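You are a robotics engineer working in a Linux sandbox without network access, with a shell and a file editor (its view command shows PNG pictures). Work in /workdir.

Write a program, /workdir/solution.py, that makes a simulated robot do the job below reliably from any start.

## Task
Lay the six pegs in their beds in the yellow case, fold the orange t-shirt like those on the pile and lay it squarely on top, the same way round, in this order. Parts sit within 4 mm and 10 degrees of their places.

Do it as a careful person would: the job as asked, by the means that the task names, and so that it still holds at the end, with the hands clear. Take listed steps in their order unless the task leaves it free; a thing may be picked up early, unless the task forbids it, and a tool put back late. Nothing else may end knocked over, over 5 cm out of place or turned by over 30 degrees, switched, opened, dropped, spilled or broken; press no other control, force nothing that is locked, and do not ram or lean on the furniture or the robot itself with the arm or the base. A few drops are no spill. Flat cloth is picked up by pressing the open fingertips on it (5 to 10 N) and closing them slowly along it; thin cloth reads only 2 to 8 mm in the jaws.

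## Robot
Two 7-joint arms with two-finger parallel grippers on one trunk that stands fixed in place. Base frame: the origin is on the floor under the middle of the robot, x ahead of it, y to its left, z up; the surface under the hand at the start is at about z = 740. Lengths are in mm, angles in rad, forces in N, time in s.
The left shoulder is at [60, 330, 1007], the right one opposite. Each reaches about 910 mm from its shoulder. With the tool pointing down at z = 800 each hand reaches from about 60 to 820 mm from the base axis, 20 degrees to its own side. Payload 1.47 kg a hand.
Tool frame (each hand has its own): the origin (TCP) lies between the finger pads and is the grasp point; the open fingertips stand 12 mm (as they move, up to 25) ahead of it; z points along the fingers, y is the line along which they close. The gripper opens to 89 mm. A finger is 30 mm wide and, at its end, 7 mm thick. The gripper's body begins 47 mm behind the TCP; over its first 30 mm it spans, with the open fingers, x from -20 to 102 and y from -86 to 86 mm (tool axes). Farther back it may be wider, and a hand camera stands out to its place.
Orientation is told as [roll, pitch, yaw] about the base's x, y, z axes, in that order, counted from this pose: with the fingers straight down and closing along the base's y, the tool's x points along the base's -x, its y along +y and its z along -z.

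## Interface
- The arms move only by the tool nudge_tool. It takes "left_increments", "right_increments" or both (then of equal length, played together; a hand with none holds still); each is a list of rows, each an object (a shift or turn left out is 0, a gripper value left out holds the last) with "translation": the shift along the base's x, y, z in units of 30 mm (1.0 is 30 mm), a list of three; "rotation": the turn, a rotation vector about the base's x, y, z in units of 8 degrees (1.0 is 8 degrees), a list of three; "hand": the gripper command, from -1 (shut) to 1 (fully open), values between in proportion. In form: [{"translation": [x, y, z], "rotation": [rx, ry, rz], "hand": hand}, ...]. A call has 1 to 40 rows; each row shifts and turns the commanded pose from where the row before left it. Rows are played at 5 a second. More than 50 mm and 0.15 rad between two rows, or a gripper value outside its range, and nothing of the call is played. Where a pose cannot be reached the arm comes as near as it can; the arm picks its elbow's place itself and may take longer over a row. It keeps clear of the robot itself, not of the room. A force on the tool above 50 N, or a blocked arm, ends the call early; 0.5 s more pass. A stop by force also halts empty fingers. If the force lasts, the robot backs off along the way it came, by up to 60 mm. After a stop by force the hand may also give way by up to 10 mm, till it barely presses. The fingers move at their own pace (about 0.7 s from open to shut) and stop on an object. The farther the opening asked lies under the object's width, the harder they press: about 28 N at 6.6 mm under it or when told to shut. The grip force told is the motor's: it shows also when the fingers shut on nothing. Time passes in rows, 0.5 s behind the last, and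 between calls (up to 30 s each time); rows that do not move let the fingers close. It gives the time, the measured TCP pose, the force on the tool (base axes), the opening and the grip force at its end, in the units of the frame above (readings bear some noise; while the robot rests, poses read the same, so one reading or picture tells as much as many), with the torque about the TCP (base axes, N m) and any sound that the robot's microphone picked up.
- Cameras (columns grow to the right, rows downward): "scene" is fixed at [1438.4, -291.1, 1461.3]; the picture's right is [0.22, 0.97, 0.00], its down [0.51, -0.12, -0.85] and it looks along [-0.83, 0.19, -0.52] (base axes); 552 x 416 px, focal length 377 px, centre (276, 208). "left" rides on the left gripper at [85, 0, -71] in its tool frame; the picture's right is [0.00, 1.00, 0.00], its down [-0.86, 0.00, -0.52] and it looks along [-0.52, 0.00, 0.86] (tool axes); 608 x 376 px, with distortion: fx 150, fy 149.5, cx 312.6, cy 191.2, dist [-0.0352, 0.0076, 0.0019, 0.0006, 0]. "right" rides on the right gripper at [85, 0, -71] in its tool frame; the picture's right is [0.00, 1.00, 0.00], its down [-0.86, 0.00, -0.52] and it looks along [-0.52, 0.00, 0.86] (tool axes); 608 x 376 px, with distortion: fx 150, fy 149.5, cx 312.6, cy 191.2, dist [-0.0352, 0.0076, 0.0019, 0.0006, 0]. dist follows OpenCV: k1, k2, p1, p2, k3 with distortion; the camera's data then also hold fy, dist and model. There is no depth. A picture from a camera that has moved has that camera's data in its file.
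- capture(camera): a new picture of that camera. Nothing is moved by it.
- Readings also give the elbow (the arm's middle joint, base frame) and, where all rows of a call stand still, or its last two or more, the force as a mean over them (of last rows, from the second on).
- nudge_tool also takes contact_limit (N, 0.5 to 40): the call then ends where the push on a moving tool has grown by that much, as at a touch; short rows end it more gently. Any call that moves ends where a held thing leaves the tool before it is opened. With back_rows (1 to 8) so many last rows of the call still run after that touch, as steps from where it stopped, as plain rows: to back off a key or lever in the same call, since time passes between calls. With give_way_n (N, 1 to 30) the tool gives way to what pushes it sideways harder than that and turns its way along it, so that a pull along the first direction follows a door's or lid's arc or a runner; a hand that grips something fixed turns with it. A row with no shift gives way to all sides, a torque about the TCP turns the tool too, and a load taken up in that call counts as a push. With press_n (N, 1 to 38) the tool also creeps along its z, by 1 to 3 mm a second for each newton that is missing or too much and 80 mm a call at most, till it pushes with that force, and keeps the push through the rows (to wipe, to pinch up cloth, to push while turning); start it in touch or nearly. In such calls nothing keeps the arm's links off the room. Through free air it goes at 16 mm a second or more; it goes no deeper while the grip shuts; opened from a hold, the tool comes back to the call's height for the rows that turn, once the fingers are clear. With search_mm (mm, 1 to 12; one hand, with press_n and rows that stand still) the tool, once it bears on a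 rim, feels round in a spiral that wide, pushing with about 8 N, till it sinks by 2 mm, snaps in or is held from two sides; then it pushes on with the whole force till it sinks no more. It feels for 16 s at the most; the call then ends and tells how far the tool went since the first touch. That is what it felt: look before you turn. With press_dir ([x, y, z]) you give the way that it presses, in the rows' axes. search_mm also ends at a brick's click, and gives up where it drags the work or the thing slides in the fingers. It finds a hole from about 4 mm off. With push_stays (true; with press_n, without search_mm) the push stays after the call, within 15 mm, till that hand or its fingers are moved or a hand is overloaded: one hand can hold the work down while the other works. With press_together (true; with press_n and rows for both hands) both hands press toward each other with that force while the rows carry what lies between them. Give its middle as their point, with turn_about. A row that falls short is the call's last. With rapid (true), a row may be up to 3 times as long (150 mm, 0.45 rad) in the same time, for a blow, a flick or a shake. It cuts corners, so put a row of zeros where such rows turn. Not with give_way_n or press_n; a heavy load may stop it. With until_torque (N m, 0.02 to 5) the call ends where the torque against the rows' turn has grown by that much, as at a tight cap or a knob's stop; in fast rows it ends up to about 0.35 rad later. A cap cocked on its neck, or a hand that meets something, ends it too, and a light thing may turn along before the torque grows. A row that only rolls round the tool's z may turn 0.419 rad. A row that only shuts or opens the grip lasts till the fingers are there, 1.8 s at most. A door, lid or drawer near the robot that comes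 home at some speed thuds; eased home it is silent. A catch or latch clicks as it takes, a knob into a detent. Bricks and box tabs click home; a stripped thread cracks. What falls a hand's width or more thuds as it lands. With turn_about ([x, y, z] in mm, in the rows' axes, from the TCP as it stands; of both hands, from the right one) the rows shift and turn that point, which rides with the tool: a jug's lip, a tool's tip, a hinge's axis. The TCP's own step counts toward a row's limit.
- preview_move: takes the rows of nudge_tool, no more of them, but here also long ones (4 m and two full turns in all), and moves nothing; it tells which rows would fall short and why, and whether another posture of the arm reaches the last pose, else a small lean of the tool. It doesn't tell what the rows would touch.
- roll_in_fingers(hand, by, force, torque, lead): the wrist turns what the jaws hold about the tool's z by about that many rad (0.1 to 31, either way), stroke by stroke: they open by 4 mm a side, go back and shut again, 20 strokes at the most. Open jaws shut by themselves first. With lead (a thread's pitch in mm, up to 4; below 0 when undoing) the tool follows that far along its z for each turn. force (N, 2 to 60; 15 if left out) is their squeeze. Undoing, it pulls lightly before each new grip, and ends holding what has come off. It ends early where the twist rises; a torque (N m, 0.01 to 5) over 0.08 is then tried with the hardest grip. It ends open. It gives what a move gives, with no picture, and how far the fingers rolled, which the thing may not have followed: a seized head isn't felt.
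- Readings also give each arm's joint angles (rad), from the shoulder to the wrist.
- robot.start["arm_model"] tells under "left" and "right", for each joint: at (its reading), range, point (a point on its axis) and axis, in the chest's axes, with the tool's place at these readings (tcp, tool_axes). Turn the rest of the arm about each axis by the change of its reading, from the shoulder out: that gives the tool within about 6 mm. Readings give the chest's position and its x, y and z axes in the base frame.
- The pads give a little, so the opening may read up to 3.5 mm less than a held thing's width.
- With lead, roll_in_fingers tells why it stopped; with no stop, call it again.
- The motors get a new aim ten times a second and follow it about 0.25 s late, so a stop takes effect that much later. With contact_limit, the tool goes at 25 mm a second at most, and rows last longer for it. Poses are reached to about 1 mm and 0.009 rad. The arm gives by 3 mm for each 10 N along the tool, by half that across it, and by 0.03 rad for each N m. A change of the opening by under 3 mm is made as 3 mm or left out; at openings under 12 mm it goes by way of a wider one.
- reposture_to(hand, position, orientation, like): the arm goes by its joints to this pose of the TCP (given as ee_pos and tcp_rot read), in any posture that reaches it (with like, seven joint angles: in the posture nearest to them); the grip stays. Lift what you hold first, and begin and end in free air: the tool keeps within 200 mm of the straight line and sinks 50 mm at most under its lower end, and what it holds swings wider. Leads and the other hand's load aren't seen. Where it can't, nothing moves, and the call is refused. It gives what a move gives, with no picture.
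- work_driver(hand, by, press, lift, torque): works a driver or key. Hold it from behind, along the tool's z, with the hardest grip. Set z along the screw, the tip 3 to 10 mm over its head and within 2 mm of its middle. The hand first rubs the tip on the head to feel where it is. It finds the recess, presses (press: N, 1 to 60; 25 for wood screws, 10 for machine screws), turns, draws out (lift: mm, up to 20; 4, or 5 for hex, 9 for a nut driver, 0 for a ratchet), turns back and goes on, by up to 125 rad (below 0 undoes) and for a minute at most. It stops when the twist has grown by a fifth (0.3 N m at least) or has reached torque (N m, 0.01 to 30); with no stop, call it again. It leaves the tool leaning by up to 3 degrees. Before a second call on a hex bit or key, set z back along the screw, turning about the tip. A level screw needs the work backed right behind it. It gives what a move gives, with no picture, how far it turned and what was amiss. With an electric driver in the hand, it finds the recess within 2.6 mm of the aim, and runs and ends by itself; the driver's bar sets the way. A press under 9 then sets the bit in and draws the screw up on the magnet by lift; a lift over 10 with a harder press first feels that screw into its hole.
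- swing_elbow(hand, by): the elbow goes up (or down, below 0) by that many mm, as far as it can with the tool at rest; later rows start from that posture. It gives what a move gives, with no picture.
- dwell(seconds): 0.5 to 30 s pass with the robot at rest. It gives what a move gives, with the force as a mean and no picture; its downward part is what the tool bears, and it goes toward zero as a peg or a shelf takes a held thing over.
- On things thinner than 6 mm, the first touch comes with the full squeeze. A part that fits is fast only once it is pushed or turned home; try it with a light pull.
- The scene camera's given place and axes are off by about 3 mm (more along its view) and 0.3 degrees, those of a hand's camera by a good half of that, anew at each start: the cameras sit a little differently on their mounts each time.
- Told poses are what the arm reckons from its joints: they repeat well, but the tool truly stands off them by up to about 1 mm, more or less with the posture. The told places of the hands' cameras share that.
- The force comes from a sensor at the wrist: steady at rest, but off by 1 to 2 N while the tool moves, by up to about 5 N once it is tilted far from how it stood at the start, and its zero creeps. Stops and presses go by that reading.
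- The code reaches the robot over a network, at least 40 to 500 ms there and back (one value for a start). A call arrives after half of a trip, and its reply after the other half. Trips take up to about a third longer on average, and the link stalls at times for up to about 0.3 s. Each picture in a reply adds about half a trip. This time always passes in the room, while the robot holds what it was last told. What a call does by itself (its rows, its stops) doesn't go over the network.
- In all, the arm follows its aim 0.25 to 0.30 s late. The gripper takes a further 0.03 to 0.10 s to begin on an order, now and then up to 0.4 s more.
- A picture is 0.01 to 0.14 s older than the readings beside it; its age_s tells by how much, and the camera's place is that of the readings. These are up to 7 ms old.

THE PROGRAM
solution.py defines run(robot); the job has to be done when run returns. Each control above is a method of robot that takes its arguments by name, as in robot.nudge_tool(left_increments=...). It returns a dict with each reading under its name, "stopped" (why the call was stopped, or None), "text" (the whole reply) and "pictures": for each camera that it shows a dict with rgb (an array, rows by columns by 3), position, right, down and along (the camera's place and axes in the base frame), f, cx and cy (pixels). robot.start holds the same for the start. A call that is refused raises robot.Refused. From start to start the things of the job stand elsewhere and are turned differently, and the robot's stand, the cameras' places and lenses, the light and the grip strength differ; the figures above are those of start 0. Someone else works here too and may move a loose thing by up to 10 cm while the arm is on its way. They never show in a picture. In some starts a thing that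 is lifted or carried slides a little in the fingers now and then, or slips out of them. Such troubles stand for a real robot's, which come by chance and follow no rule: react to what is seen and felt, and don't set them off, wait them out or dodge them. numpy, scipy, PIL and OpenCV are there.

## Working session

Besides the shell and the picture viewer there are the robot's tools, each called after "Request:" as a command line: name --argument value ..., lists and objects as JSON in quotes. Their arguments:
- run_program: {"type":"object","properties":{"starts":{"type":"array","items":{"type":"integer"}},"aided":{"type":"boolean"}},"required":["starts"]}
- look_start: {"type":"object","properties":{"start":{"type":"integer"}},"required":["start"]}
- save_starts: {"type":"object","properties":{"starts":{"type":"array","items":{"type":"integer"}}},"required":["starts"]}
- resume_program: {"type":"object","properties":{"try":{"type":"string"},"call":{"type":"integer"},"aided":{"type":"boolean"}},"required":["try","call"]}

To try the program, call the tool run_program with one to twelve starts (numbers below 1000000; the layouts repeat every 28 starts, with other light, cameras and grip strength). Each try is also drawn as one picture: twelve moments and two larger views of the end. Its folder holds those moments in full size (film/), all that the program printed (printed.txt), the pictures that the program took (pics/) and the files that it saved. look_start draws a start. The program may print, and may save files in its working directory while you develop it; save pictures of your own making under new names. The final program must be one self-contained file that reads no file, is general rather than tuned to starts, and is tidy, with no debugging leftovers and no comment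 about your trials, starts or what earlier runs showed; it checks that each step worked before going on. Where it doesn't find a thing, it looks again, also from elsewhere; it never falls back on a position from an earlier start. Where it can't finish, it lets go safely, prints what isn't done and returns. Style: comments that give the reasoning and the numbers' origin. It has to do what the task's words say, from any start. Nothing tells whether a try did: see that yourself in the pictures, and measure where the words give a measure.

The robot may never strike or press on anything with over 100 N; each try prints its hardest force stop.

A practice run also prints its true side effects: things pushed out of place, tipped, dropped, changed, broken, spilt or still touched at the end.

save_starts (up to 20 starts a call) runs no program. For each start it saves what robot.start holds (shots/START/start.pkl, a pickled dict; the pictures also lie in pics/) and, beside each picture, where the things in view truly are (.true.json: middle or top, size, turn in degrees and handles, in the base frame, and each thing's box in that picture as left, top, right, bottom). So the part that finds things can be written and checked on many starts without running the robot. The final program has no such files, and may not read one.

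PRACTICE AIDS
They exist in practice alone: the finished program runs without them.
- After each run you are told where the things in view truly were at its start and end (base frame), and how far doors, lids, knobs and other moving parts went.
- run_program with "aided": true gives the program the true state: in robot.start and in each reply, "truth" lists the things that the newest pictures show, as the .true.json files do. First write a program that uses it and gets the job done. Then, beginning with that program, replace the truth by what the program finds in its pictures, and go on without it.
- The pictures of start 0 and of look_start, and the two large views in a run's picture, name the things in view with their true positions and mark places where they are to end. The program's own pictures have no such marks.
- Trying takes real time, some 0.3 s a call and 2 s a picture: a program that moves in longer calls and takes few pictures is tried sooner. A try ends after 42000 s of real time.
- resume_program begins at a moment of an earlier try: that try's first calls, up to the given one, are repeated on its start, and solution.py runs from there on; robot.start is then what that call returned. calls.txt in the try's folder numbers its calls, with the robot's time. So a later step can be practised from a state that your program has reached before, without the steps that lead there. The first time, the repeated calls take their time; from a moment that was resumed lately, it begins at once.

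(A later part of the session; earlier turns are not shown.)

```bash
cd /workdir; cat dev/src/10_rig.py dev/src/20_see.py
```

```text
"""Lay six pegs in their case, then fold the T-shirt and lay it on the pile.

Lengths are in mm, angles in degrees, and places in the robot's base frame.
A hand's place is always that of its shut fingertips.
"""
import cv2
import numpy as np
from scipy.spatial.transform import Rotation

TABLE = 740.0
SIDE = {'left': 1, 'right': -1}
OTHER = {'left': 'right', 'right': 'left'}
OPEN = 89.0
TIP = 25.0      # the shut fingertips stand this far ahead of the TCP
UP = np.array([0.0, 0.0, 1.0])
CAMERA = np.array([85.0, 0.0, -71.0])   # a hand's camera in the tool's frame


class Setback(Exception):
    """A step did not work; the text says how."""


def vec(*parts):
    return np.hstack(parts).astype(float)


def norm(v):
    return float(np.linalg.norm(v))


def heading(angle):
    """Level unit vector at this angle from the base's x."""
    return vec(np.cos(np.radians(angle)), np.sin(np.radians(angle)), 0)


def bearing(v):
    return float(np.degrees(np.arctan2(v[1], v[0])))


def nearest_turn(angle, to, period=360):
    """The angle that is the same as this one and lies nearest to another."""
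    return to + (angle - to + period / 2) % period - period / 2


# ---------------------------------------------------------------- moving

def tool(yaw, lean=(0, 0)):
    """Axes of a tool that is turned by yaw and then leant.

    The lean is a level vector: it tells where the fingers point, and its
    length by how many degrees. The camera is on the left at yaw -90, ahead at
    -180 and on the right at -270; the wrist's stops lie around 0 and -360.
    """
    swing = Rotation.from_rotvec(np.radians([lean[1], -lean[0], 0]))
    twist = Rotation.from_euler('z', yaw, degrees=True)
    return (swing * twist).as_matrix() @ np.diag([-1.0, 1.0, -1.0])


def yaw_and_lean(axes, near=-180):
    """The inverse of tool(), as one vector."""
    z = axes[:, 2]
    lean = z[:2] * np.degrees(np.arctan2(norm(z[:2]), -z[2])) / max(norm(z[:2]), 1e-9)
    return vec(nearest_turn(bearing((tool(-180, lean).T @ axes)[[0, 1], 0] * [1, -1]) - 180, near), lean)


def within_reach(hand, tip, axes):
    """These axes, leant away from the shoulder as far as the reach demands.

    From the arm's model: the last joint's bend lies 272 mm behind the tips,
    the wrist's centre 76 mm beside that, and it gets 640 mm from the shoulder.
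    """
    shoulder = vec(60, 330 * SIDE[hand], 1007)
    hinge = np.cross(-UP, heading(bearing(tip - shoulder)))
    for angle in np.radians(np.arange(80)):
        leant = Rotation.from_rotvec(hinge * angle).as_matrix() @ axes
        z = leant[:, 2]
        bend = tip - 272 * z - shoulder
        beside = bend - z * (bend @ z)
        if norm(bend - 76 * beside / norm(beside)) < 628:
            break
    return leant


class Rig:
    """The robot, with its last readings."""

    def __init__(self, robot):
        self.robot = robot
        self.state = robot.start
        self.mount = {hand: np.zeros(3) for hand in SIDE}

    def axes(self, hand):
        turn = Rotation.from_euler('xyz', self.state[hand + '_tcp_rot'])
        return turn.as_matrix() @ tool(0)

    def tip(self, hand):
        return vec(self.state[hand + '_ee_pos']) + TIP * self.axes(hand)[:, 2]

    def opening(self, hand):
        return self.state[hand + '_grip_width']

    def force(self, hand):
        return vec(self.state[hand + '_contact_force'])

    def look(self, camera):
        data = self.robot.capture(camera=camera)['pictures'][camera]
        return Picture(data, self.opening(camera), self.mount[camera]) if camera in SIDE else Picture(data)

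    def play(self, rows, **options):
        """Play rows for one hand or both; False if the call was stopped."""
        for first in range(0, len(next(iter(rows.values()))), 40):
            self.state = self.robot.nudge_tool(
                **{hand + '_increments': r[first:first + 40] for hand, r in rows.items()}, **options)
            if self.state['stopped']:
                return False
        return True

    def move(self, ways, step=40, **options):
        """Move hands together along waypoints (tip, axes, opening).

        None keeps what was. Yaw and lean change evenly, so no turn passes the
        wrist's stop; the last joint tells on which side of it a hand is now.
        """
        knots = {}
        for hand, way in ways.items():
            tip, axes = self.tip(hand), self.axes(hand)
            near = SIDE[hand] * np.degrees(self.state[hand + '_joint angles'][6]) - 180
            knots[hand] = [vec(tip, yaw_and_lean(axes, near))]
            for new_tip, new_axes, _ in way:
                tip = tip if new_tip is None else vec(new_tip)
                if new_axes is None:
                    knots[hand].append(vec(tip, knots[hand][-1][3:]))
                else:
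                    knots[hand].append(vec(tip, yaw_and_lean(within_reach(hand, tip, new_axes))))
        # A row may turn by 8.6 degrees; yaw and lean add up at the worst.
        counts = np.max([[max(1, norm(d[:3]) / step, (abs(d[3]) + norm(d[4:])) / 8)
                          for d in np.diff(k, axis=0)] for k in knots.values()], axis=0)
        rows = {hand: [] for hand in ways}
        for hand, k in knots.items():
            for start, end, count, (_, _, opening) in zip(k, k[1:], np.ceil(counts), ways[hand]):
                poses = np.linspace(start, end, int(count) + 1)
                for a, b in zip(poses, poses[1:]):
                    was, will = tool(a[3], a[4:]), tool(b[3], b[4:])
                    shift = b[:3] - a[:3] - TIP * (will[:, 2] - was[:, 2])
                    turn = np.degrees(Rotation.from_matrix(will @ was.T).as_rotvec())
                    row = {'translation': (shift / 30).tolist(), 'rotation': (turn / 8).tolist()}
                    if opening is not None:
                        row['hand'] = 2 * opening / OPEN - 1
                    rows[hand].append(row)
        return self.play(rows, **options)

    def go(self, hand, tip=None, axes=None, opening=None, **options):
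        return self.move({hand: [(tip, axes, opening)]}, **options)

    def grip(self, hands, opening, **options):
        """Open or shut the fingers on the spot."""
        return self.play({hand: [{'hand': 2 * opening / OPEN - 1}] for hand in hands}, **options)

    def touch_down(self, hand, lowest):
        """Sink till the hand feels something; tells whether it did."""
        return not self.go(hand, vec(self.tip(hand)[:2], lowest), step=5, contact_limit=3)


# ---------------------------------------------------------------- seeing

class Picture:
    """A picture with its camera; the mount is that camera's error in the tool's axes."""

    def __init__(self, data, opening=None, mount=(0, 0, 0)):
        self.data = data
        self.rgb = np.asarray(data['rgb'], np.float32)
        self.position = vec(data['position'])
        self.axes = np.array([data['right'], data['down'], data['along']], float)
        self.focal = vec(data['f'], data.get('fy', data['f']))
        self.centre = vec(data['cx'], data['cy'])
        self.dist = vec(data.get('dist', np.zeros(5)))
        self.hidden = np.zeros(self.rgb.shape[:2], np.uint8)
        if opening is not None:
            tool_axes = self.axes.T @ np.array([[0, 1, 0], [-0.856, 0, -0.517], [-0.517, 0, 0.856]])
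            tcp = self.position - tool_axes @ CAMERA
            self.position += tool_axes @ mount
            self.hide_gripper(tcp, tool_axes, opening)

    def hide_gripper(self, tcp, axes, opening):
        """Mark what a hand's camera shows of its own gripper, with 2.5 mm to spare."""
        self.hidden[292:] = 1
        lead = np.interp(opening, (35, 50, 70, OPEN), (TIP, 23, 18.5, 12.5))
        # Depth behind the tips, half width and outer face of a finger and of its linkage.
        for parts in (((-2.5, 14, 10), (35, 17.5, 17)), ((30, 17.5, 17), (60, 17.5, 36))):
            for side in (-1, 1):
                corners = [(x, side * (opening / 2 + y), lead - back)
                           for back, half, outer in parts for x in (-half, half) for y in (-2.5, outer)]
                hull = cv2.convexHull(self.pixels(tcp + corners @ axes.T).astype(np.int32))
                cv2.fillConvexPoly(self.hidden, hull, 1)

    def pixels(self, points):
        seen = (points - self.position) @ self.axes.T
        x, y = (seen[..., i] / np.maximum(seen[..., 2], 1.0) for i in (0, 1))
        k1, k2, p1, p2, k3 = self.dist
        r2 = x * x + y * y
        radial = 1 + r2 * (k1 + r2 * (k2 + r2 * k3))
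        bent = np.stack([x * radial + 2 * p1 * x * y + p2 * (r2 + 2 * x * x),
                         y * radial + 2 * p2 * x * y + p1 * (r2 + 2 * y * y)], axis=-1)
        return np.clip(self.centre + self.focal * bent, -9, 9999)

    def sample(self, image, points):
        """The image's values at a 2-D array of places; NaN where they are not seen."""
        u, v = np.moveaxis(self.pixels(points).astype(np.float32), -1, 0)
        values = cv2.remap(np.asarray(image, np.float32), u, v, cv2.INTER_LINEAR, borderMode=cv2.BORDER_REPLICATE)
        values[cv2.remap(self.hidden, u, v, cv2.INTER_NEAREST, borderValue=1) > 0] = np.nan
        return values

    def warmth(self):
        """Red less blue. Being linear, it keeps a blurred edge in its place."""
        return (self.rgb[..., 0] - self.rgb[..., 2]) / 200

    def blueness(self):
        r, g, b = np.moveaxis(self.rgb, -1, 0)
        return (b - np.maximum(r, 0.8 * g)) / (b + r + 30)

    def yellowness(self):
        r, g, b = np.moveaxis(self.rgb, -1, 0)
        return (np.minimum(r, g) - b) / (np.maximum(r, g) + 30) - np.maximum(r - 1.3 * g, 0) / (r + 30)


def grown(mask, size):
    return cv2.dilate(mask.astype(np.uint8), np.ones((size, size), np.uint8)) > 0


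class Grid:
    """A level raster over the table: rows go along x, columns along y."""

    def __init__(self, low, high, pitch):
        self.low, self.pitch = vec(low), pitch
        self.xy = np.stack(np.meshgrid(*(np.arange(a, b, pitch) for a, b in zip(low, high)),
                                       indexing='ij'), axis=-1).astype(float)
        self.shape = self.xy.shape[:2]

    def view(self, picture, image, z):
        """The image as if all that it shows lay at the height z."""
        return picture.sample(image, np.dstack([self.xy, np.full(self.shape, z)]))

    def draw(self, *polygons):
        mask = np.zeros(self.shape, np.uint8)
        for polygon in polygons:
            cells = (np.asarray(polygon)[:, 1::-1] - self.low[::-1]) / self.pitch
            cv2.fillPoly(mask, [np.round(cells * 8).astype(np.int32)], 1, shift=3)
        return mask > 0


def placed(points, pose):
    """Points of a thing's own frame, for a thing at the pose (x, y, yaw)."""
    return pose[:2] + np.asarray(points, float) @ np.array([heading(pose[2])[:2], heading(pose[2] + 90)[:2]])


def box(length, width):
    return np.array([[-1, -1], [1, -1], [1, 1], [-1, 1]]) * [length / 2, width / 2]


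def find_boxes(grid, score, size, margin, count, turn_step=6):
    """Poses of boxes of this size that score higher than the band round them.

    Gives up to count pairs (contrast, pose), the best first. The weakest side
    of the band counts most, so that a strip of something larger is no match.
    Places without a score (NaN) are left out, up to half of the box.
    """
    reach = grid.pitch * np.ceil((norm(size) / 2 + 1.5 * margin) / grid.pitch)
    stamp = Grid([-reach] * 2, [reach + 0.1] * 2, grid.pitch)
    known = np.dstack([np.nan_to_num(score), ~np.isnan(score)]).astype(np.float32)
    yaws = np.arange(0, 180, turn_step)
    contrasts = []
    for yaw in yaws:
        pose = vec(0, 0, yaw)
        inner = stamp.draw(placed(box(*(vec(size) - 3)), pose))
        band = stamp.draw(placed(box(*(vec(size) + 2 * margin)), pose))
        band &= ~stamp.draw(placed(box(*size), pose))
        left = stamp.xy @ heading(yaw + 90)[:2] > 0
        sums = [cv2.filter2D(known, -1, (m / m.sum()).astype(np.float32), borderType=cv2.BORDER_CONSTANT)
                for m in (inner, band & left, band & ~left)]
        means = [both[..., 0] / np.maximum(both[..., 1], 0.5) for both in sums]
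        contrasts.append(means[0] - 0.75 * np.maximum(*means[1:]) - 0.25 * np.minimum(*means[1:]))
    best, best_yaw = np.max(contrasts, axis=0), yaws[np.argmax(contrasts, axis=0)]
    found = []
    for _ in range(count):
        cell = np.unravel_index(np.argmax(best), best.shape)
        found.append((best[cell], vec(grid.xy[cell], best_yaw[cell])))
        best[grid.draw(placed(box(*(1.7 * vec(size))), found[-1][1]))] = -1
    return found


def edge(normal, points):
    """Rows (u, v, normal's u, normal's v) of points on one side of an outline."""
    points = np.array(list(points), float)
    return np.column_stack([points, np.tile(normal, (len(points), 1))])


def fit_prism(picture, score, edges, bottom, top, pose, searches):
    """Fit an upright prism's silhouette to the places where the score falls.

    Each of the searches is how far to either side an edge is looked for. Length
    and width are left free, so that blur or a camera that is a little higher
    than told do not shift the result. Gives the pose, the two apparent scales
    and the share of the visible outline that has an edge (1 mm off counts half).
    """
    points, normals = edges[:, :2], edges[:, 2:]
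    half = np.abs(points).max(axis=0)
    pose, swell, share = vec(pose), np.zeros(2), 0.0
    for search in searches:
        p = placed(points * (1 + swell / half), pose)
        n = placed(normals, vec(0, 0, pose[2]))
        # Where a side faces the camera, its foot bounds the silhouette.
        z = np.where(np.sum(n * (picture.position[:2] - p), axis=1) > 0, bottom, top)
        offsets = np.arange(-search - 1, search + 1.01, 0.25)
        line = p[:, None] + offsets[:, None] * n[:, None]
        values = picture.sample(score, np.dstack([line, np.broadcast_to(z[:, None], line.shape[:2])]))
        seen = ~np.isnan(values).any(axis=1)
        if seen.sum() < 12:
            return pose, 1 + swell / half, 0.0
        fall = np.maximum(values[seen, :-8] - values[seen, 8:], 0)
        peak = fall.max(axis=1)
        crest = np.maximum(fall - 0.7 * peak[:, None], 0) + 1e-9
        miss = crest @ offsets[4:-4] / crest.sum(axis=1)
        turning = points[:, 0] * normals[:, 1] - points[:, 1] * normals[:, 0]
        slopes = np.column_stack([n, turning / 50, points * normals / half])[seen]
        strength = np.clip(peak / (np.percentile(peak, 60) + 1e-9), 0, 1) ** 2
        stiffness = np.diag([0.02, 0.02, 0.02, 0.5, 0.5])
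        change, spread = np.zeros(5), 2.0 * search
        for _ in range(7):
            weight = strength / (1 + ((miss - slopes @ change) / spread) ** 2)
            change = np.linalg.solve(slopes.T * weight @ slopes + stiffness,
                                     slopes.T * weight @ miss - stiffness @ vec(0, 0, 0, swell))
            spread = max(spread / 2, 0.25 * search)
        pose += vec(change[:2], np.degrees(change[2] / 50))
        swell += change[3:]
        share = np.mean((peak > 0.04) / (1 + (miss - slopes @ change) ** 2))
    return pose, 1 + swell / half, share
```

```bash
cd /workdir; cat dev/src/30_pegs.py
```

```text
# ---------------------------------------------------------------- the pegs

# Shapes as measured in rectified pictures of the hand's camera. A bed is 79 by
# 22 mm and 4 mm deep, which leaves a peg 1.5 mm of play to each side.
CASE_SIZE, CASE_TOP, BED_FLOOR = (184, 140), TABLE + 15, TABLE + 11
CASE_EDGES = np.vstack([edge((s, 0), ((92 * s, v) for v in range(-66, 67, 3))) for s in (1, -1)]
                       + [edge((0, s), ((u, 70 * s) for u in range(-87, 88, 3))) for s in (1, -1)])
BEDS = np.array([(u, v) for u in (-44, 44) for v in (-44, 0, 44)])
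# A peg's head is at +u. Its legs taper so little that they tell nothing of its
# place along u, so their normals are taken as square to it.
PEG_HEIGHT, TRAY_FLOOR = 16, TABLE + 4
PEG_EDGES = np.vstack([edge((0, s), ((u, s * np.interp(u, (-38, 12), (6.1, 9)))
                                     for u in np.arange(-34, 31, 2.5))) for s in (1, -1)]
                      + [edge((1, 0), ((37, v) for v in np.linspace(-4, 4, 6))),
                         edge((-1, 0), ((-37, v) for v in (-5.2, -4.4, -3.6, 3.6, 4.4, 5.2)))])
PEG_GRASP = 10      # from the middle toward the head, whose sides are parallel
PEG_BELOW = 6.5     # so much stays below the fingertips: the bed's depth and 2.5 mm
# A bench 120 mm high stands just left of the table. At the first height the whole
# hand clears it, at the second the fingers' linkage; lower, the hand feels its way.
ABOVE_BENCH, CARRYING = TABLE + 130, TABLE + 75


def across(pose):
    """Axes for jaws that shut across this pose's length.

    Of the two yaws, take the one with the camera away from the bench and well
    away from the wrist's stop.
    """
    return tool(nearest_turn(pose[2], -245, 180))


def in_frame(pose, frame):
    """A pose as seen from another, for things that look alike when turned by half."""
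    return vec(placed([pose[:2] - frame[:2]], vec(0, 0, -frame[2]))[0], nearest_turn(pose[2] - frame[2], 0, 180))


def lies_on(peg, case):
    return bool(np.all(np.abs(in_frame(peg, case)[:2]) < vec(CASE_SIZE) / 2 + 5))


def look_down(rig, pose, ahead=0):
    """A picture from straight above a pose, or from so much ahead of it."""
    axes = across(pose)
    rig.go('left', vec(pose[:2] + (ahead - CAMERA[0]) * axes[:2, 0], ABOVE_BENCH), axes)
    return rig.look('left')


def without_pegs(picture, image):
    return np.where(grown(picture.blueness() > 0.15, 5), np.nan, image)


def fit_case(picture, case, search):
    return fit_prism(picture, without_pegs(picture, picture.warmth()), CASE_EDGES, TABLE, CASE_TOP, case,
                     [search, search, 3, 2, 2])


def locate_case(picture, near, spread=230):
    """The case's exact pose, with the yaw that is nearest to the one it had."""
    grid = Grid(near[:2] - spread, near[:2] + spread, 2.5)
    # The case's yellowness is about 0.5, that of the table and of wood under 0.3.
    score = np.clip(grid.view(picture, without_pegs(picture, picture.yellowness()), CASE_TOP - 4), 0.2, 0.6) - 0.2
    (contrast, found), = find_boxes(grid, score, CASE_SIZE, 14, 1)
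    case, scales, share = fit_case(picture, vec(found[:2], nearest_turn(found[2], near[2], 180)), 9)
    if contrast < 0.05 or share < 0.7 or max(abs(scales - 1)) > 0.05:
        raise Setback('the case is not in view')
    return case


def locate_pegs(picture, grid, bottom):
    """Poses of the pegs that lie at about this height, with the yaw toward the head."""
    score = np.clip(grid.view(picture, picture.blueness(), bottom + 12) * 5 - 0.4, 0, 1)
    pegs = []
    for contrast, pose in find_boxes(grid, score, (76, 17), 9, 8):
        if contrast > 0.3:
            peg, scales, share = max((fit_prism(picture, -picture.warmth(), PEG_EDGES, bottom, bottom + PEG_HEIGHT,
                                                pose + [0, 0, turn], [6, 4, 2, 2]) for turn in (0, 180)),
                                     key=lambda fit: fit[2])
            if share > 0.68 and all(norm(peg[:2] - other[:2]) > 10 for other in pegs):
                pegs.append(peg)
    return pegs


def survey(rig, middle, turn):
    """A wide picture round the middle, from another side for each turn."""
    shift, height = [((0, 0), 260), ((0, -60), 380), ((-90, 60), 300), ((90, 20), 300), ((0, -200), 340)][turn % 5]
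    # The camera stands 85 mm right of the tips and sees more to its left.
    rig.go('left', vec(middle + shift + [0, 40], TABLE + height), tool(-270))
    return rig.look('left')


def search_case(rig, near):
    for turn in range(5):
        try:
            return locate_case(survey(rig, near[:2] + [80, 0], turn), near, 380)
        except Setback:
            pass
    raise Setback('the case was not found')


def calibrate(rig, case):
    """Find how the left camera sits on its mount, for it may be 4 mm off.

    Two pictures of the case, half a turn apart: a level error shifts them in
    opposite ways, and one in height changes the case's apparent size.
    """
    shots = []
    for yaw in (-90, -270):
        rig.go('left', vec(case[:2], ABOVE_BENCH), tool(yaw))
        picture = rig.look('left')
        shots.append((picture.data, locate_case(picture, case)))
    mount = np.zeros(3)
    for _ in range(3):
        fits = [fit_case(Picture(data, rig.opening('left'), mount), seen, 4) for data, seen in shots]
        scale = np.mean([scales for _, scales, _ in fits])
        mount += rig.axes('left').T @ vec((fits[0][0] - fits[1][0])[:2] / 2,
                                          (picture.position[2] - CASE_TOP) * (1 / scale - 1))
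    if norm(mount[:2]) > 7:
        raise Setback('the case has been moved')
    rig.mount['left'] = mount


def inspect_case(rig, case):
    """The case's pose, its empty beds, and the pegs that lie on it outside a bed."""
    # The camera sees only 20 degrees beyond the vertical, hence the 30 mm.
    picture = look_down(rig, case, 30)
    seen = locate_case(picture, case)
    if norm(seen[:2] - case[:2]) > 12 or abs(seen[2] - case[2]) > 12:
        picture = look_down(rig, seen, 30)
        seen = locate_case(picture, seen)
    empty, astray = BEDS.tolist(), []
    for peg in locate_pegs(picture, Grid(seen[:2] - 160, seen[:2] + 160, 1.5), BED_FLOOR + 1):
        u, v, turn = in_frame(peg, seen)
        # The bed's play, and 1 mm for the measurement.
        beds = [bed for bed in empty if abs(u - bed[0]) < 2.6 and abs(v - bed[1]) < 2.5 and abs(turn) < 4]
        if beds:
            empty.remove(beds[0])
        elif lies_on(peg, seen):
            astray.append(peg)
    return seen, empty, astray


def find_loose_peg(rig, case, turn):
    """A peg beside the case, seen from straight above: the nearest, or after setbacks another."""
    grid = Grid(case[:2] - [260, 330], case[:2] + [440, 330], 2.5)
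    picture = survey(rig, case[:2] + [110, 0], turn)
    pegs = sorted((peg for peg in locate_pegs(picture, grid, TRAY_FLOOR) if not lies_on(peg, case)),
                  key=lambda peg: peg[0])
    for peg in np.roll(pegs, -turn, axis=0):
        near = locate_pegs(look_down(rig, peg), Grid(peg[:2] - 75, peg[:2] + 75, 1.5), TRAY_FLOOR)
        near = [pose for pose in near if norm(pose[:2] - peg[:2]) < 12]
        if near:
            return near[0]
    raise Setback('no peg is in view')


def holds_peg(rig):
    return 12 < rig.opening('left') < 23


def pick_peg(rig, peg, on_case, opening):
    """Take a peg; gives the hand's axes and the way from its tips to the middle of the peg's underside."""
    floor = CASE_TOP if on_case else TRAY_FLOOR
    spot = placed([(PEG_GRASP, 0)], peg)[0]
    axes = within_reach('left', vec(spot, floor), across(peg))
    # A leant hand touches with one finger's corner, and its tips pass the peg's middle.
    corner = abs(axes[2, 0]) * 15 + abs(axes[2, 1]) * (opening / 2 + 7)
    spot += axes[:2, 2] * 2
    rig.move({'left': [(vec(spot, ABOVE_BENCH), axes, opening), (vec(spot, CARRYING), None, None)]})
    if rig.go('left', vec(spot, floor + 25), step=5, contact_limit=5):
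        rig.go('left', vec(spot, TABLE + corner - 3), step=5, contact_limit=3)
    touched = rig.tip('left')[2] - corner
    if touched + corner > floor + 10.5:
        if touched < floor + 20:
            rig.grip(['left'], 42)      # drags aside a peg that lies too close
        raise Setback('the fingers came down on something beside the peg')
    # On the case the fingers touch 4 mm above what a peg in a bed rests on.
    ground = touched - 3 if on_case and touched > CASE_TOP - 4 else min(touched, floor + 1)
    rig.go('left', vec(spot, max(ground + PEG_BELOW + 0.4 * corner, touched + corner + 1)))
    rig.grip(['left'], 8)
    # The fingers centre the peg between them, so only its place along them can differ.
    along = across(peg)[:2, 0]
    offset = vec(peg[:2] - spot + along * (along @ (spot - rig.tip('left')[:2])), ground - rig.tip('left')[2])
    rig.go('left', vec(spot, CARRYING), step=15)
    if not holds_peg(rig):
        raise Setback('the peg is not in the fingers')
    level = across(peg).T
    return level @ axes, level @ offset


def feel_for_bed(rig, seat, axes):
    """Lower the peg, a little off if need be, till it sinks in; tells whether it may be let go."""
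    if not rig.go('left', seat + 12 * UP, axes, step=5, contact_limit=5):
        return False
    for along, aside in ((0, 0), (0, 1.3), (0, -1.3), (1.9, 0), (-1.9, 0), (1.9, 1.3), (-1.9, -1.3), (0, 0)):
        rig.go('left', seat + 7.5 * UP + axes[:, 0] * along + axes[:, 1] * aside, axes)
        if not rig.touch_down('left', seat[2] - 5):
            return False
        # On the bed's rim the peg stands 4 mm high.
        if rig.tip('left')[2] - seat[2] < 2.8:
            break
    # A peg that has tilted in the fingers stands high anywhere; the next inspection decides.
    return True


def seat_peg(rig, case, bed, lean, offset):
    """Lay the held peg in its bed. The hand keeps its lean, which keeps the peg level."""
    for attempt in range(4):
        axes = across(case) @ lean
        seat = vec(placed([bed], case)[0], BED_FLOOR) - across(case) @ offset
        rig.go('left', vec(seat[:2], CARRYING), axes, step=30)
        if not holds_peg(rig):
            raise Setback('the peg slipped out')
        # From here the hand hides half of the case: enough to tell whether it was moved.
        seen, _, share = fit_case(rig.look('left'), case, 4)
        if attempt > 1 or (share > 0.7 and norm(seen - case) < 4):
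            if feel_for_bed(rig, seat, axes) or (attempt > 1 and rig.tip('left')[2] < seat[2] + 25):
                rig.grip(['left'], 26)
                return
            rig.go('left', vec(rig.tip('left')[:2], CARRYING), step=15)
        case = locate_case(look_down(rig, case, 30), case)
    raise Setback('the peg does not go into its bed')


def return_peg(rig, peg):
    """A peg that is still in the hand is set down where it lay, not dropped."""
    if holds_peg(rig):
        rig.go('left', vec(rig.tip('left')[:2], CARRYING), step=15)
        rig.go('left', vec(peg[:2], CARRYING), across(peg), step=30)
        rig.touch_down('left', TABLE)
        rig.grip(['left'], 28)


def lay_pegs(rig):
    """Fill the beds one by one; the case is inspected before and after each peg."""
    case, setbacks = search_case(rig, vec(520, 220, 0)), 0
    for _ in range(26):
        peg = None
        try:
            if not rig.mount['left'].any():
                calibrate(rig, case)
            case, empty, astray = inspect_case(rig, case)
            if not empty:
                return case
            # A peg astray goes into the nearest bed. Else those by the bench come
            # first: they get the near pegs, for which the hand need not lean.
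            if astray:
                peg = astray[setbacks % len(astray)]
                bed = min(empty, key=lambda b: norm(placed([b], case)[0] - peg[:2]))
            else:
                peg = find_loose_peg(rig, case, setbacks)
                bed = max(empty, key=lambda b: placed([b], case)[0][1])
            # The gaps between pegs are 25 mm wide and a finger is 7 thick.
            seat_peg(rig, case, bed, *pick_peg(rig, peg, bool(astray), 27 if astray or setbacks else 30))
            rig.go('left', vec(rig.tip('left')[:2], ABOVE_BENCH), step=20)
            setbacks = 0
        except Setback as setback:
            print('Trying again:', setback)
            setbacks += 1
            if peg is not None:
                return_peg(rig, peg)
                rig.go('left', vec(rig.tip('left')[:2], ABOVE_BENCH), step=20)
            case = search_case(rig, case)
    raise Setback('not all the pegs lie in their beds')
```

```bash
cd /workdir; cat dev/base.py; for i in 2 3 4 5 6 7; do echo "#### e$i"; cat dev/e$i.py; done
```

```text
import numpy as np, cv2, time, pickle, os
from scipy.spatial.transform import Rotation as Rot

R_DOWN = np.diag([-1.0, 1.0, -1.0])
def rot_of(rpy): return Rot.from_euler('xyz', rpy).as_matrix() @ R_DOWN
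def rpy_of(R): return Rot.from_matrix(R @ R_DOWN.T).as_euler('xyz')
def down(yaw=0.0, pitch=0.0, roll=0.0): return rot_of(np.radians([roll, pitch, yaw]))
def V(*a): return np.array(a, float)

def log(*a):
    with open('log.txt','a') as f: print(*a,file=f)
def fm(v): return None if v is None else np.round(np.asarray(v,float)).astype(int).tolist()
def tip(w): return float(np.interp(w,[0,20,35,50,70,89],[25,25.3,24.7,23,18.5,12.5]))
def frame(z,x):
    z=np.asarray(z,float);z=z/np.linalg.norm(z);x=np.asarray(x,float);x=x-z*(x@z);x/=np.linalg.norm(x)
    return np.column_stack([x,np.cross(z,x),z])
class Bot:
    def __init__(s, robot):
        s.robot = robot; s.last = robot.start; s.n = 0; s.shirt=None; s.things={}; s.note(robot.start); s.t0=time.time()
        s.grip = {h: robot.start[h+'_grip_width'] for h in ('left','right')}
    def pos(s, h): return np.array(s.last[h+'_ee_pos'], float)
    def rot(s, h): return rot_of(s.last[h+'_tcp_rot'])
    def force(s,h): return np.array(s.last[h+'_contact_force'], float)
    def width(s,h): return s.last[h+'_grip_width']
    def rows(s, h, way, n):
        p, R = s.pos(h), s.rot(h); out=[]
        for (q, Q, w), k in zip(way, n):
            q = p if q is None else np.asarray(q,float); Q = R if Q is None else Q
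            d=(q-p)/k/30; r=Rot.from_matrix(Q@R.T).as_rotvec()/k/np.radians(8)
            for i in range(k):
                row={'translation':d.tolist(),'rotation':r.tolist()}
                if w is not None: row['hand']=float(np.clip(w/44.5-1,-1,1))
                out.append(row)
            p,R=q,Q
        return out
    def counts(s,h,way,step,turn):
        p, R = s.pos(h), s.rot(h); n=[]
        for q,Q,w in way:
            q = p if q is None else np.asarray(q,float); Q = R if Q is None else Q
            n.append(max(1,int(np.ceil(max(np.linalg.norm(q-p)/step, Rot.from_matrix(Q@R.T).magnitude()/turn)))))
            p,R=q,Q
        return n
    def path(s, ways, step=45, turn=0.14, **kw):
        n=np.max([s.counts(h,w,step,turn) for h,w in ways.items()],0)
        rows={h:s.rows(h,w,n) for h,w in ways.items()}
        N=int(n.sum())
        for i in range(0,N,40):
            s.call('nudge_tool',**{h+'_increments':r[i:i+40] for h,r in rows.items()},**kw)
            if s.last['stopped']: break
        return s.last
    def move(s,h,p=None,R=None,w=None,**kw): return s.path({h:[(p,R,w)]},**kw)
    def call(s,name,**kw):
        t=time.time()
        r=getattr(s.robot,name)(**kw); s.n+=1
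        if 'left_ee_pos' in r: s.last=r
        if name!='capture':
            log(f"#{s.n} {name[:5]} t={r.get('time_s')} real={time.time()-t:.0f} L={fm(r.get('left_ee_pos'))} {r.get('left_grip_width')} {r.get('left_gripper_force')} {fm(r.get('left_contact_force'))} R={fm(r.get('right_ee_pos'))} {r.get('right_grip_width')} {r.get('right_gripper_force')} {fm(r.get('right_contact_force'))} {(r.get('stopped') or '')[:90]}",*[l[:200] for l in r['text'].split('\n') if 'reach' in l or 'sound' in l])
        s.note(r)
        return r
    def note(s,r):
        for t in r.get('truth',[]):
            if t['name'].startswith('orange'): s.shirt=t
            s.things[t['name']]=t
    def look(s,c,name=None):
        r=s.call('capture',camera=c); pic=r['pictures'][c]
        t=s.shirt
        log(f"#{s.n} cap {c}",*([fm(t['own_corners']),fm(t['neck']),t['lies_open'],t['top_z']] if t else []))
        return pic
def yaw_way(p0,p1,y0,y1,w=None,pitch=0):
    k=max(1,int(np.ceil(abs(y1-y0)/90)))
    return [(p0+(p1-p0)*i/k,down(y0+(y1-y0)*i/k),w) for i in range(1,k+1)]
def still(b,h,n,w0=None,w1=None,**kw):
    rows=[{'translation':[0,0,0]} for i in range(n)]
    if w1 is not None:
        for r,w in zip(rows,np.linspace(w0,w1,n+1)[1:]): r['hand']=float(np.clip(w/44.5-1,-1,1))
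    return b.call('nudge_tool',**{h+'_increments':rows},**kw)

def variant(robot,starts):
    P={0:406.4,1:460.6,2:450.5,3:420.6,4:473.7,5:444.1,6:384.8,7:365.0,8:428.0,9:451.0,10:389.0,11:385.6,12:404.8,13:449.7,14:387.2,15:398.2,16:374.2,17:443.4,18:376.6,19:381.5,20:443.5,21:422.4,22:381.4,23:436.0,24:362.3,25:445.6,26:457.4,27:455.0}
    return int(np.argmin([abs(P[s]-robot.start['right_ee_pos'][0]) for s in starts]))
def pinch(b,h,xy,yaw,z0=740,w=40,n=4):
    b.move(h,V(xy[0],xy[1],z0+tip(w)+6),down(yaw),w=w)
    still(b,h,2,press_n=6)
    still(b,h,n,w,0,press_n=6)
SH={'left':V(60,330,1007),'right':V(60,-330,1007)}
def lean(h,p,yaw,least=0):
    """tool down at yaw, leaned outward till the wrist is in reach"""
    p=np.asarray(p,float); u=p-SH[h]; u[2]=0; u/=np.linalg.norm(u); ax=np.cross([0,0,-1.0],u)
    for a in range(least,80,2):
        T=Rot.from_rotvec(ax*np.radians(a)).as_matrix()
        wrist=p+T@(V(0,0,247)-76*u)
        if np.linalg.norm(wrist-SH[h])<625: break
    return T@down(yaw)
def go(b,h,pts,yaw,w=None,least=0,**kw):
    return b.path({h:[(np.asarray(p,float),lean(h,p,yaw,least),w) for p in pts]},**kw)
def turn(b,h,p,y0,y1,w=None):
    k=max(1,int(np.ceil(abs(y1-y0)/60))); p0=b.pos(h); p=np.asarray(p,float)
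    return b.path({h:[(p0+(p-p0)*i/k,lean(h,p0+(p-p0)*i/k,y0+(y1-y0)*i/k),w) for i in range(1,k+1)]})
def pinch(b,h,xy,yaw,z0=740,w=40,R=None):
    t=V(xy[0],xy[1],z0)
    R=lean(h,t+[0,0,25],yaw) if R is None else R
    p=t-R[:,2]*tip(w)+[0,0,abs(R[2,0])*15+abs(R[2,1])*(w/2+7)]
    b.path({h:[(p+[0,0,60],R,w),(p+[0,0,20],R,w),(p+[0,0,7],R,w)]})
    rows=[{'translation':[0,0,0]}]*3+[{'hand':-1}]
    b.call('nudge_tool',**{h+'_increments':rows},press_n=6)
def cam_ray(pic,uv):
    uv=np.asarray(uv,float).reshape(-1,1,2)
    K=np.array([[pic['f'],0,pic['cx']],[0,pic.get('fy',pic['f']),pic['cy']],[0,0,1]])
    n=cv2.undistortPoints(uv,K,np.asarray(pic.get('dist',np.zeros(5)),float)).reshape(-1,2)
    return n[:,:1]*pic['right']+n[:,1:]*pic['down']+pic['along']
def project(pic,P):
    d=np.asarray(P,float)-pic['position']
    z=d@np.asarray(pic['along']); z=np.where(z<1,1e-3,z)
    x=d@np.asarray(pic['right'])/z; y=d@np.asarray(pic['down'])/z
    k1,k2,p1,p2,k3=pic.get('dist',np.zeros(5)); r2=x*x+y*y; g=1+r2*(k1+r2*(k2+r2*k3))
    return np.stack([pic['cx']+pic['f']*(x*g+2*p1*x*y+p2*(r2+2*x*x)),pic['cy']+pic.get('fy',pic['f'])*(y*g+p1*(r2+2*y*y)+2*p2*x*y)],-1)
def top_view(pic,x0,x1,y0,y1,z,res=1.0):
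    X,Y=np.meshgrid(np.arange(x0,x1,res),np.arange(y0,y1,res),indexing='ij')
    uv=project(pic,np.stack([X,Y,np.full_like(X,z)],-1)).clip(-50,2000).astype(np.float32)
    return cv2.remap(pic['rgb'],uv[...,0],uv[...,1],cv2.INTER_CUBIC)
def save_top(b,pic,yc,name):
    im=top_view(pic,230,900,yc-350,yc+350,745)[...,::-1].copy()
    if b.shirt:
        for k,c in enumerate(b.shirt['own_corners']+[b.shirt['neck']]):
            cv2.circle(im,(int(c[1]-yc+350),int(c[0]-230)),4,(255,255,0),1); cv2.putText(im,'HhSsN'[k],(int(c[1]-yc+355),int(c[0]-230)),0,0.5,(255,0,0),1)
    cv2.imwrite(f'top_{b.n:03d}_{name}.png',im)
SIDE={'left':1,'right':-1}
def inward(h,tilt,az=0):
    """tool pointing to the other hand's side, tilt degrees off straight down, camera outside/below"""
    s=SIDE[h]; t=np.radians(tilt)
    return Rot.from_euler('z',az,degrees=True).as_matrix()@frame([0,-s*np.sin(t),-np.cos(t)],[0,s*np.cos(t),-np.sin(t)])
def two(b,pts,half,tilt=0,w=None,**kw):
    return b.path({h:[(V(p[0],p[1]+SIDE[h]*half,p[2]),lean2(h,V(p[0],p[1]+SIDE[h]*half,p[2]),inward(h,tilt)),w) for p in pts] for h in SIDE},**kw)
def lean2(h,p,R):
    p=np.asarray(p,float); u=p-SH[h]; u[2]=0; u/=np.linalg.norm(u); ax=np.cross([0,0,-1.0],u)
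    for a in range(0,80,2):
        T=Rot.from_rotvec(ax*np.radians(a)).as_matrix()@R
        z=T[:,2]; f=p-247*z-SH[h]; e=f-z*(f@z); e/=np.linalg.norm(e)
        if np.linalg.norm(f-76*e)<625: break
    return T
def overhead(b,h,yc,name='a',z=1020):
    b.move(h,V(560,yc+SIDE[h]*10,z),lean2(h,V(560,yc,z),Rot.from_euler('x',SIDE[h]*15,degrees=True).as_matrix()@inward(h,0)),w=89)
    pic=b.look(h); save_top(b,pic,yc,name); return pic
def pinch2(b,targets,w=36,z0=740,force=6):
    ways={}
    for h,(xy,R) in targets.items():
        t=V(xy[0],xy[1],z0); R=lean2(h,t+[0,0,25],R)
        p=t-R[:,2]*tip(w)+[0,0,abs(R[2,0])*15+abs(R[2,1])*(w/2+7)]
        ways[h]=[(p+[0,0,60],R,w),(p+[0,0,18],R,w),(p+[0,0,6],R,w)]
    b.path(ways)
    rows=[{'translation':[0,0,0]}]*3+[{'hand':-1}]
    b.call('nudge_tool',**{h+'_increments':rows for h in targets},press_n=force)
def axis_rot(a,deg): return Rot.from_rotvec(np.asarray(a,float)/np.linalg.norm(a)*np.radians(deg)).as_matrix()
def unit(v): v=np.asarray(v,float); return v/np.linalg.norm(v)
def shirt_frame(b):
    C=np.array(b.shirt['own_corners']); C[:,2]=740
    o=(C[0]+C[1])/2; u=unit(C[0]-C[1]); 
    if u[1]<0: u=-u
    v=np.cross([0,0,1],u)
    if v@(np.array(b.shirt['centre'])-o)<0: v=-v
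    return o,u,v
def park(b,yc,skip=None):
    b.path({h:[(b.pos(h)+[0,0,70],None,None),(V(450,yc+SIDE[h]*250,1000),down(-180+SIDE[h]*45),None)] for h in SIDE})
def overhead(b,h,yc,name='a',z=1030):
    b.move(h,V(550,yc+SIDE[h]*10,z),lean2(h,V(550,yc,z),Rot.from_euler('x',SIDE[h]*10,degrees=True).as_matrix()@inward(h,0)),w=89)
    pic=b.look(h); save_top(b,pic,yc,name); return pic
def side_fold(b,o,u,v,s,yc,half=88):
    far,near=('left','right') if s>0 else ('right','left')
    if v[0]>0: far,near=near,far
    R=down(-180+np.degrees(np.arctan2(u[1],u[0]))-90)
    pts={far:(135,22),near:(175,275)}
    b.path({h:[(o+u*s*a+v*c+[0,0,160],lean2(h,o+u*s*a+v*c+[0,0,160],R),36)] for h,(a,c) in pts.items()})
    pinch2(b,{h:(o+u*s*a+v*c,R) for h,(a,c) in pts.items()})
    b.look(far); b.look(near)
    ways={}
    for h,(a,c) in pts.items():
        r=a-half; ways[h]=[]
        for t in (30,60,90,120,150,180):
            T=axis_rot(np.cross(u*s,[0,0,1]),(t-90)*0+30*max(0,t-90)/90)@R
            q=o+u*s*(half+(r-4*t/180)*np.cos(np.radians(t)))+v*c+[0,0,r*0.7*np.sin(np.radians(t))+3+12*t/180]
            p=q-T[:,2]*25
            ways[h].append((p,lean2(h,p,T),None))
    b.path(ways,step=25)
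    b.look(far); b.look(near)
    b.path({h:[(b.pos(h)+[0,0,2],None,30),(b.pos(h)+[0,0,4],None,30),(b.pos(h)+[0,0,6],None,30),(b.pos(h)-u*s*25+[0,0,30],None,30)] for h in SIDE})
    park(b,yc); overhead(b,'left',yc); b.move('left',V(450,yc+250,1000),down(-135))

def release(b,hs,away,w=24):
    b.path({h:[(b.pos(h)+[0,0,2],None,w),(b.pos(h)+[0,0,4],None,w),(b.pos(h)+[0,0,6],None,w),(b.pos(h)+away+[0,0,30],None,w),(b.pos(h)+away+[0,0,70],None,w)] for h in hs})
def arc(h,start,end,R0,R1,rise,n=6,drop=14):
    out=[];rv=Rot.from_matrix(R1@R0.T).as_rotvec()
    for t in np.linspace(0,1,n+1)[1:]:
        T=Rot.from_rotvec(rv*t).as_matrix()@R0
        q=start+(end-start)*(1-np.cos(np.pi*t))/2+[0,0,rise*np.sin(np.pi*t)+drop*t+2]
        T=lean2(h,q+[0,0,25],T)
        out.append((q-T[:,2]*25,T,None))
    return out
def peek(b,yc,name='a'):
    b.path({'left':[(V(500,yc+10,1000),lean2('left',V(500,yc,1000),axis_rot([1,0,0],10)@inward('left',0)),89)],'right':[(V(450,yc-280,1000),down(-225),36)]})
    save_top(b,b.look('left'),yc,name)

def at(h,q,R): 
    Q=lean2(h,q+[0,0,25],R); return (q-Q[:,2]*25,Q,None)
def push(b,x,y0,y1,yaw):
    R=down(yaw); s=np.sign(y1-y0)
    b.path({'right':[(V(x,y0-s*24,900),lean2('right',V(x,y0-s*24,900),R),89),(V(x,y0-s*24,790),R,89),(V(x,y0-s*24,760),R,89)]})
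    b.move('right',V(x,y0-s*24,748),step=5,contact_limit=3)
    z=b.pos('right')[2]+2.0
    b.path({'right':[(V(x,y0-s*24,z),R,89),(V(x,y0-s*14,z),R,89),(V(x,y0-s*4,z),R,89),(V(x,y1-s*15,z),R,89)]},step=20)
    b.path({'right':[(V(x,y1-s*25,z),R,89),(V(x,y1-s*30,900),R,89)]})
#### e2
def run(robot):
    b=Bot(robot)
    r=b.path({'left':yaw_way(b.pos('left'),V(450,300,1050),0,-90)*1+[(None,None,None)],'right':yaw_way(b.pos('right'),V(420,-540,1000),0,-180)})
    print(r['text'])
    b.look('right')
    b.move('right',V(410,-545,825),w=60,step=25)
    b.look('right')
    still(b,'right',6,60,0)
    print(b.last['text'])
    b.move('right',V(410,-545,1250))
    b.look('right');b.look('left');b.look('scene')
    b.move('right',V(480,-180,1250))
    b.look('right');b.look('left');b.look('scene')
    print(b.last['text'])
#### e3
def run(robot):
    b=Bot(robot)
    r=b.path({'left':yaw_way(b.pos('left'),V(450,300,1050),0,-180),'right':yaw_way(b.pos('right'),V(500,-200,800),0,-180)})
    for w in (89,70,50,35,20,10,0):
        b.move('right',V(500,-200,772),w=w)
        still(b,'right',1,w,w)
        b.move('right',V(500,-200,745),contact_limit=3,step=5)
        b.call('dwell',seconds=0.5)
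    b.move('right',V(500,-200,775),w=40)
    print('one row'); still(b,'right',1,0,0)
    still(b,'right',1,40,40)
    print('3 rows'); still(b,'right',3,40,0)
    still(b,'right',1,40,40)
    print('press'); b.move('right',V(500,-200,764))
    still(b,'right',2,press_n=6)
    print(b.last['text'])
    still(b,'right',4,40,0,press_n=6)
    print(b.last['text'])
    b.move('right',V(500,-200,800),w=40)
    print('moving close')
    b.call('nudge_tool',right_increments=[{'translation':[0,0,0.03],'hand':w/44.5-1} for w in (32,24,16,8,0)])
    b.move('left',V(530,137,830),down(-180))
    b.look('left')
    b.move('left',V(680,157,830),down(-180))
    b.look('left')
    b.move('left',V(700,130,800),down(-90))
    b.look('left')
    b.move('right',V(600,-400,1000),w=89)
    b.move('right',V(700,-590,900),down(-180))
    b.look('right')
    print(b.last['text'])
#### e4
def run(robot):
    b=Bot(robot); v=variant(robot,[1,16,6,25])
    C=np.array(b.shirt['own_corners']); mid=np.array(b.shirt['centre'])
    k=[3,0,2,3][v]
    p=C[k]+(mid-C[k])/np.linalg.norm(mid-C[k])*18
    yaw=[-270,-270,-90,-270][v]
    if v in(0,3): yaw=-290
    if v==1: yaw=-360+90
    if v==2: yaw=-90
    b.path({'left':yaw_way(b.pos('left'),V(480,330,1080),0,-90)+[(None,None,None)]*(0 if v==2 else 3 if yaw<-270 else 2),'right':yaw_way(b.pos('right'),V(p[0],p[1],930),0,yaw,w=40)})
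    b.move('left',V(500,230,1130),frame([0,-0.8,-0.6],[0,0.6,-0.8]))
    pinch(b,'right',p,yaw,z0=743,n=4 if v!=3 else 1)
    b.look('right')
    b.move('right',V(p[0],p[1],1330))
    b.path({'right':yaw_way(b.pos('right'),V(520,-100,1330),yaw,-180)})
    b.look('left');b.look('scene')
    b.path({'right':[(V(740,-100,1270),None,None),(V(700,-100,1150),None,None),(V(380,-100,800),None,None)]})
    b.move('left',V(560,-20,1050),down(-90))
    b.look('left');b.look('scene')
#### e5
def run(robot):
    b=Bot(robot); v=variant(robot,[1,16,6,25])
    mid=np.array(b.shirt['centre']); yc=mid[1]+360
    b.path({'left':yaw_way(b.pos('left'),V(480,380,1080),0,-90)+[(None,None,None)],'right':yaw_way(b.pos('right'),V(mid[0]-17,mid[1],930),0,-180,w=60)})
    b.move('left',V(500,yc+370,1130),frame([0,-0.8,-0.6],[0,0.6,-0.8]))
    b.move('right',V(mid[0]-17,mid[1],828))
    still(b,'right',1,0,0)
    go(b,'right',[(mid[0],mid[1],1170),(380,yc,1150),(380,yc,1040),(620,yc,800)],-180)
    for i in range(3):
        still(b,'right',1,60,60)
        go(b,'right',[b.pos('right')+[0,0,80],(440,yc,1020)],-180,w=89)
        save_top(b,b.look('right'),yc,'a')
        if i==2: break
        C=np.array(b.shirt['own_corners']); mid=np.array(b.shirt['centre'])
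        c=C[np.argmin(C[:,0])]; p=c+(mid-c)/np.linalg.norm(mid-c)*18
        yaw=[-180,-180,-90,-90][v]
        if yaw!=-180: turn(b,'right',(p[0],p[1],860),-180,yaw)
        pinch(b,'right',p,yaw)
        b.look('right')
        go(b,'right',[(p[0]+60,p[1],1000),(500,yc,1360)],yaw)
        b.look('left')
        go(b,'right',[(380,yc,1330),(380,yc,1250),(500,yc,1120),(780,yc,800)],yaw)
        if yaw!=-180:
            still(b,'right',1,60,60)
            turn(b,'right',b.pos('right')+[0,0,120],yaw,-180)
#### e6
def run(robot):
    b=Bot(robot); yc=-40
    turn(b,'right',(450,-100,1340),-90,-270)
    b.move('left',V(450,150,960),inward('left',75))
    b.call('dwell',seconds=0.5)
    b.look('left')
    C=np.array(b.shirt['own_corners']); c=C[3]+[0,0,12]
    R=inward('left',75)
    b.path({'left':[(c-R[:,2]*90,R,70),(c-R[:,2]*10,R,70)]})
    b.look('left')
    still(b,'left',1,0,0)
    b.look('left')
    b.path({'left':[(V(450,100,1050),inward('left',50),None),(V(450,yc+175,1150),inward('left',30),None)],'right':[(V(450,-150,1250),inward('right',0),None),(V(450,yc-175,1150),inward('right',30),None)]})
    b.look('scene');b.look('left')
    two(b,[(720,yc,1130),(720,yc,1050),(420,yc,790)],180,30)
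    b.look('scene')
    b.path({h:[(None,None,50)] for h in SIDE})
    b.path({h:[(b.pos(h)+[0,SIDE[h]*30,60],None,None),(V(450,yc+SIDE[h]*300,1000),inward(h,0),None)] for h in SIDE})
    overhead(b,'left',yc);b.look('scene')
#### e7
def run(robot):
    b=Bot(robot); yc=-40
    b.look('scene')
    o,u,v=shirt_frame(b)
    b.path({h:[(V(550,yc+SIDE[h]*200,950),inward(h,0),36)] for h in SIDE})
    pinch2(b,{h:(o+u*SIDE[h]*122+v*8,inward(h,0)) for h in SIDE})
    b.look('left')
    two(b,[(600,yc,950),(420,yc,1200)],122)
    b.look('scene')
    two(b,[(350,yc,1190),(350,yc,1130),(720,yc,785)],122)
    b.path({h:[(b.pos(h)+[0,0,2],None,30),(b.pos(h)+[0,0,4],None,30),(b.pos(h)+[0,0,6],None,30),(b.pos(h)+[25,0,30],None,30)] for h in SIDE})
    park(b,yc); overhead(b,'left',yc); b.move('left',V(450,yc+250,1000),down(-135))
    o,u,v=shirt_frame(b)
    side_fold(b,o,u,v,1,yc)
    side_fold(b,o,u,v,-1,yc)
```

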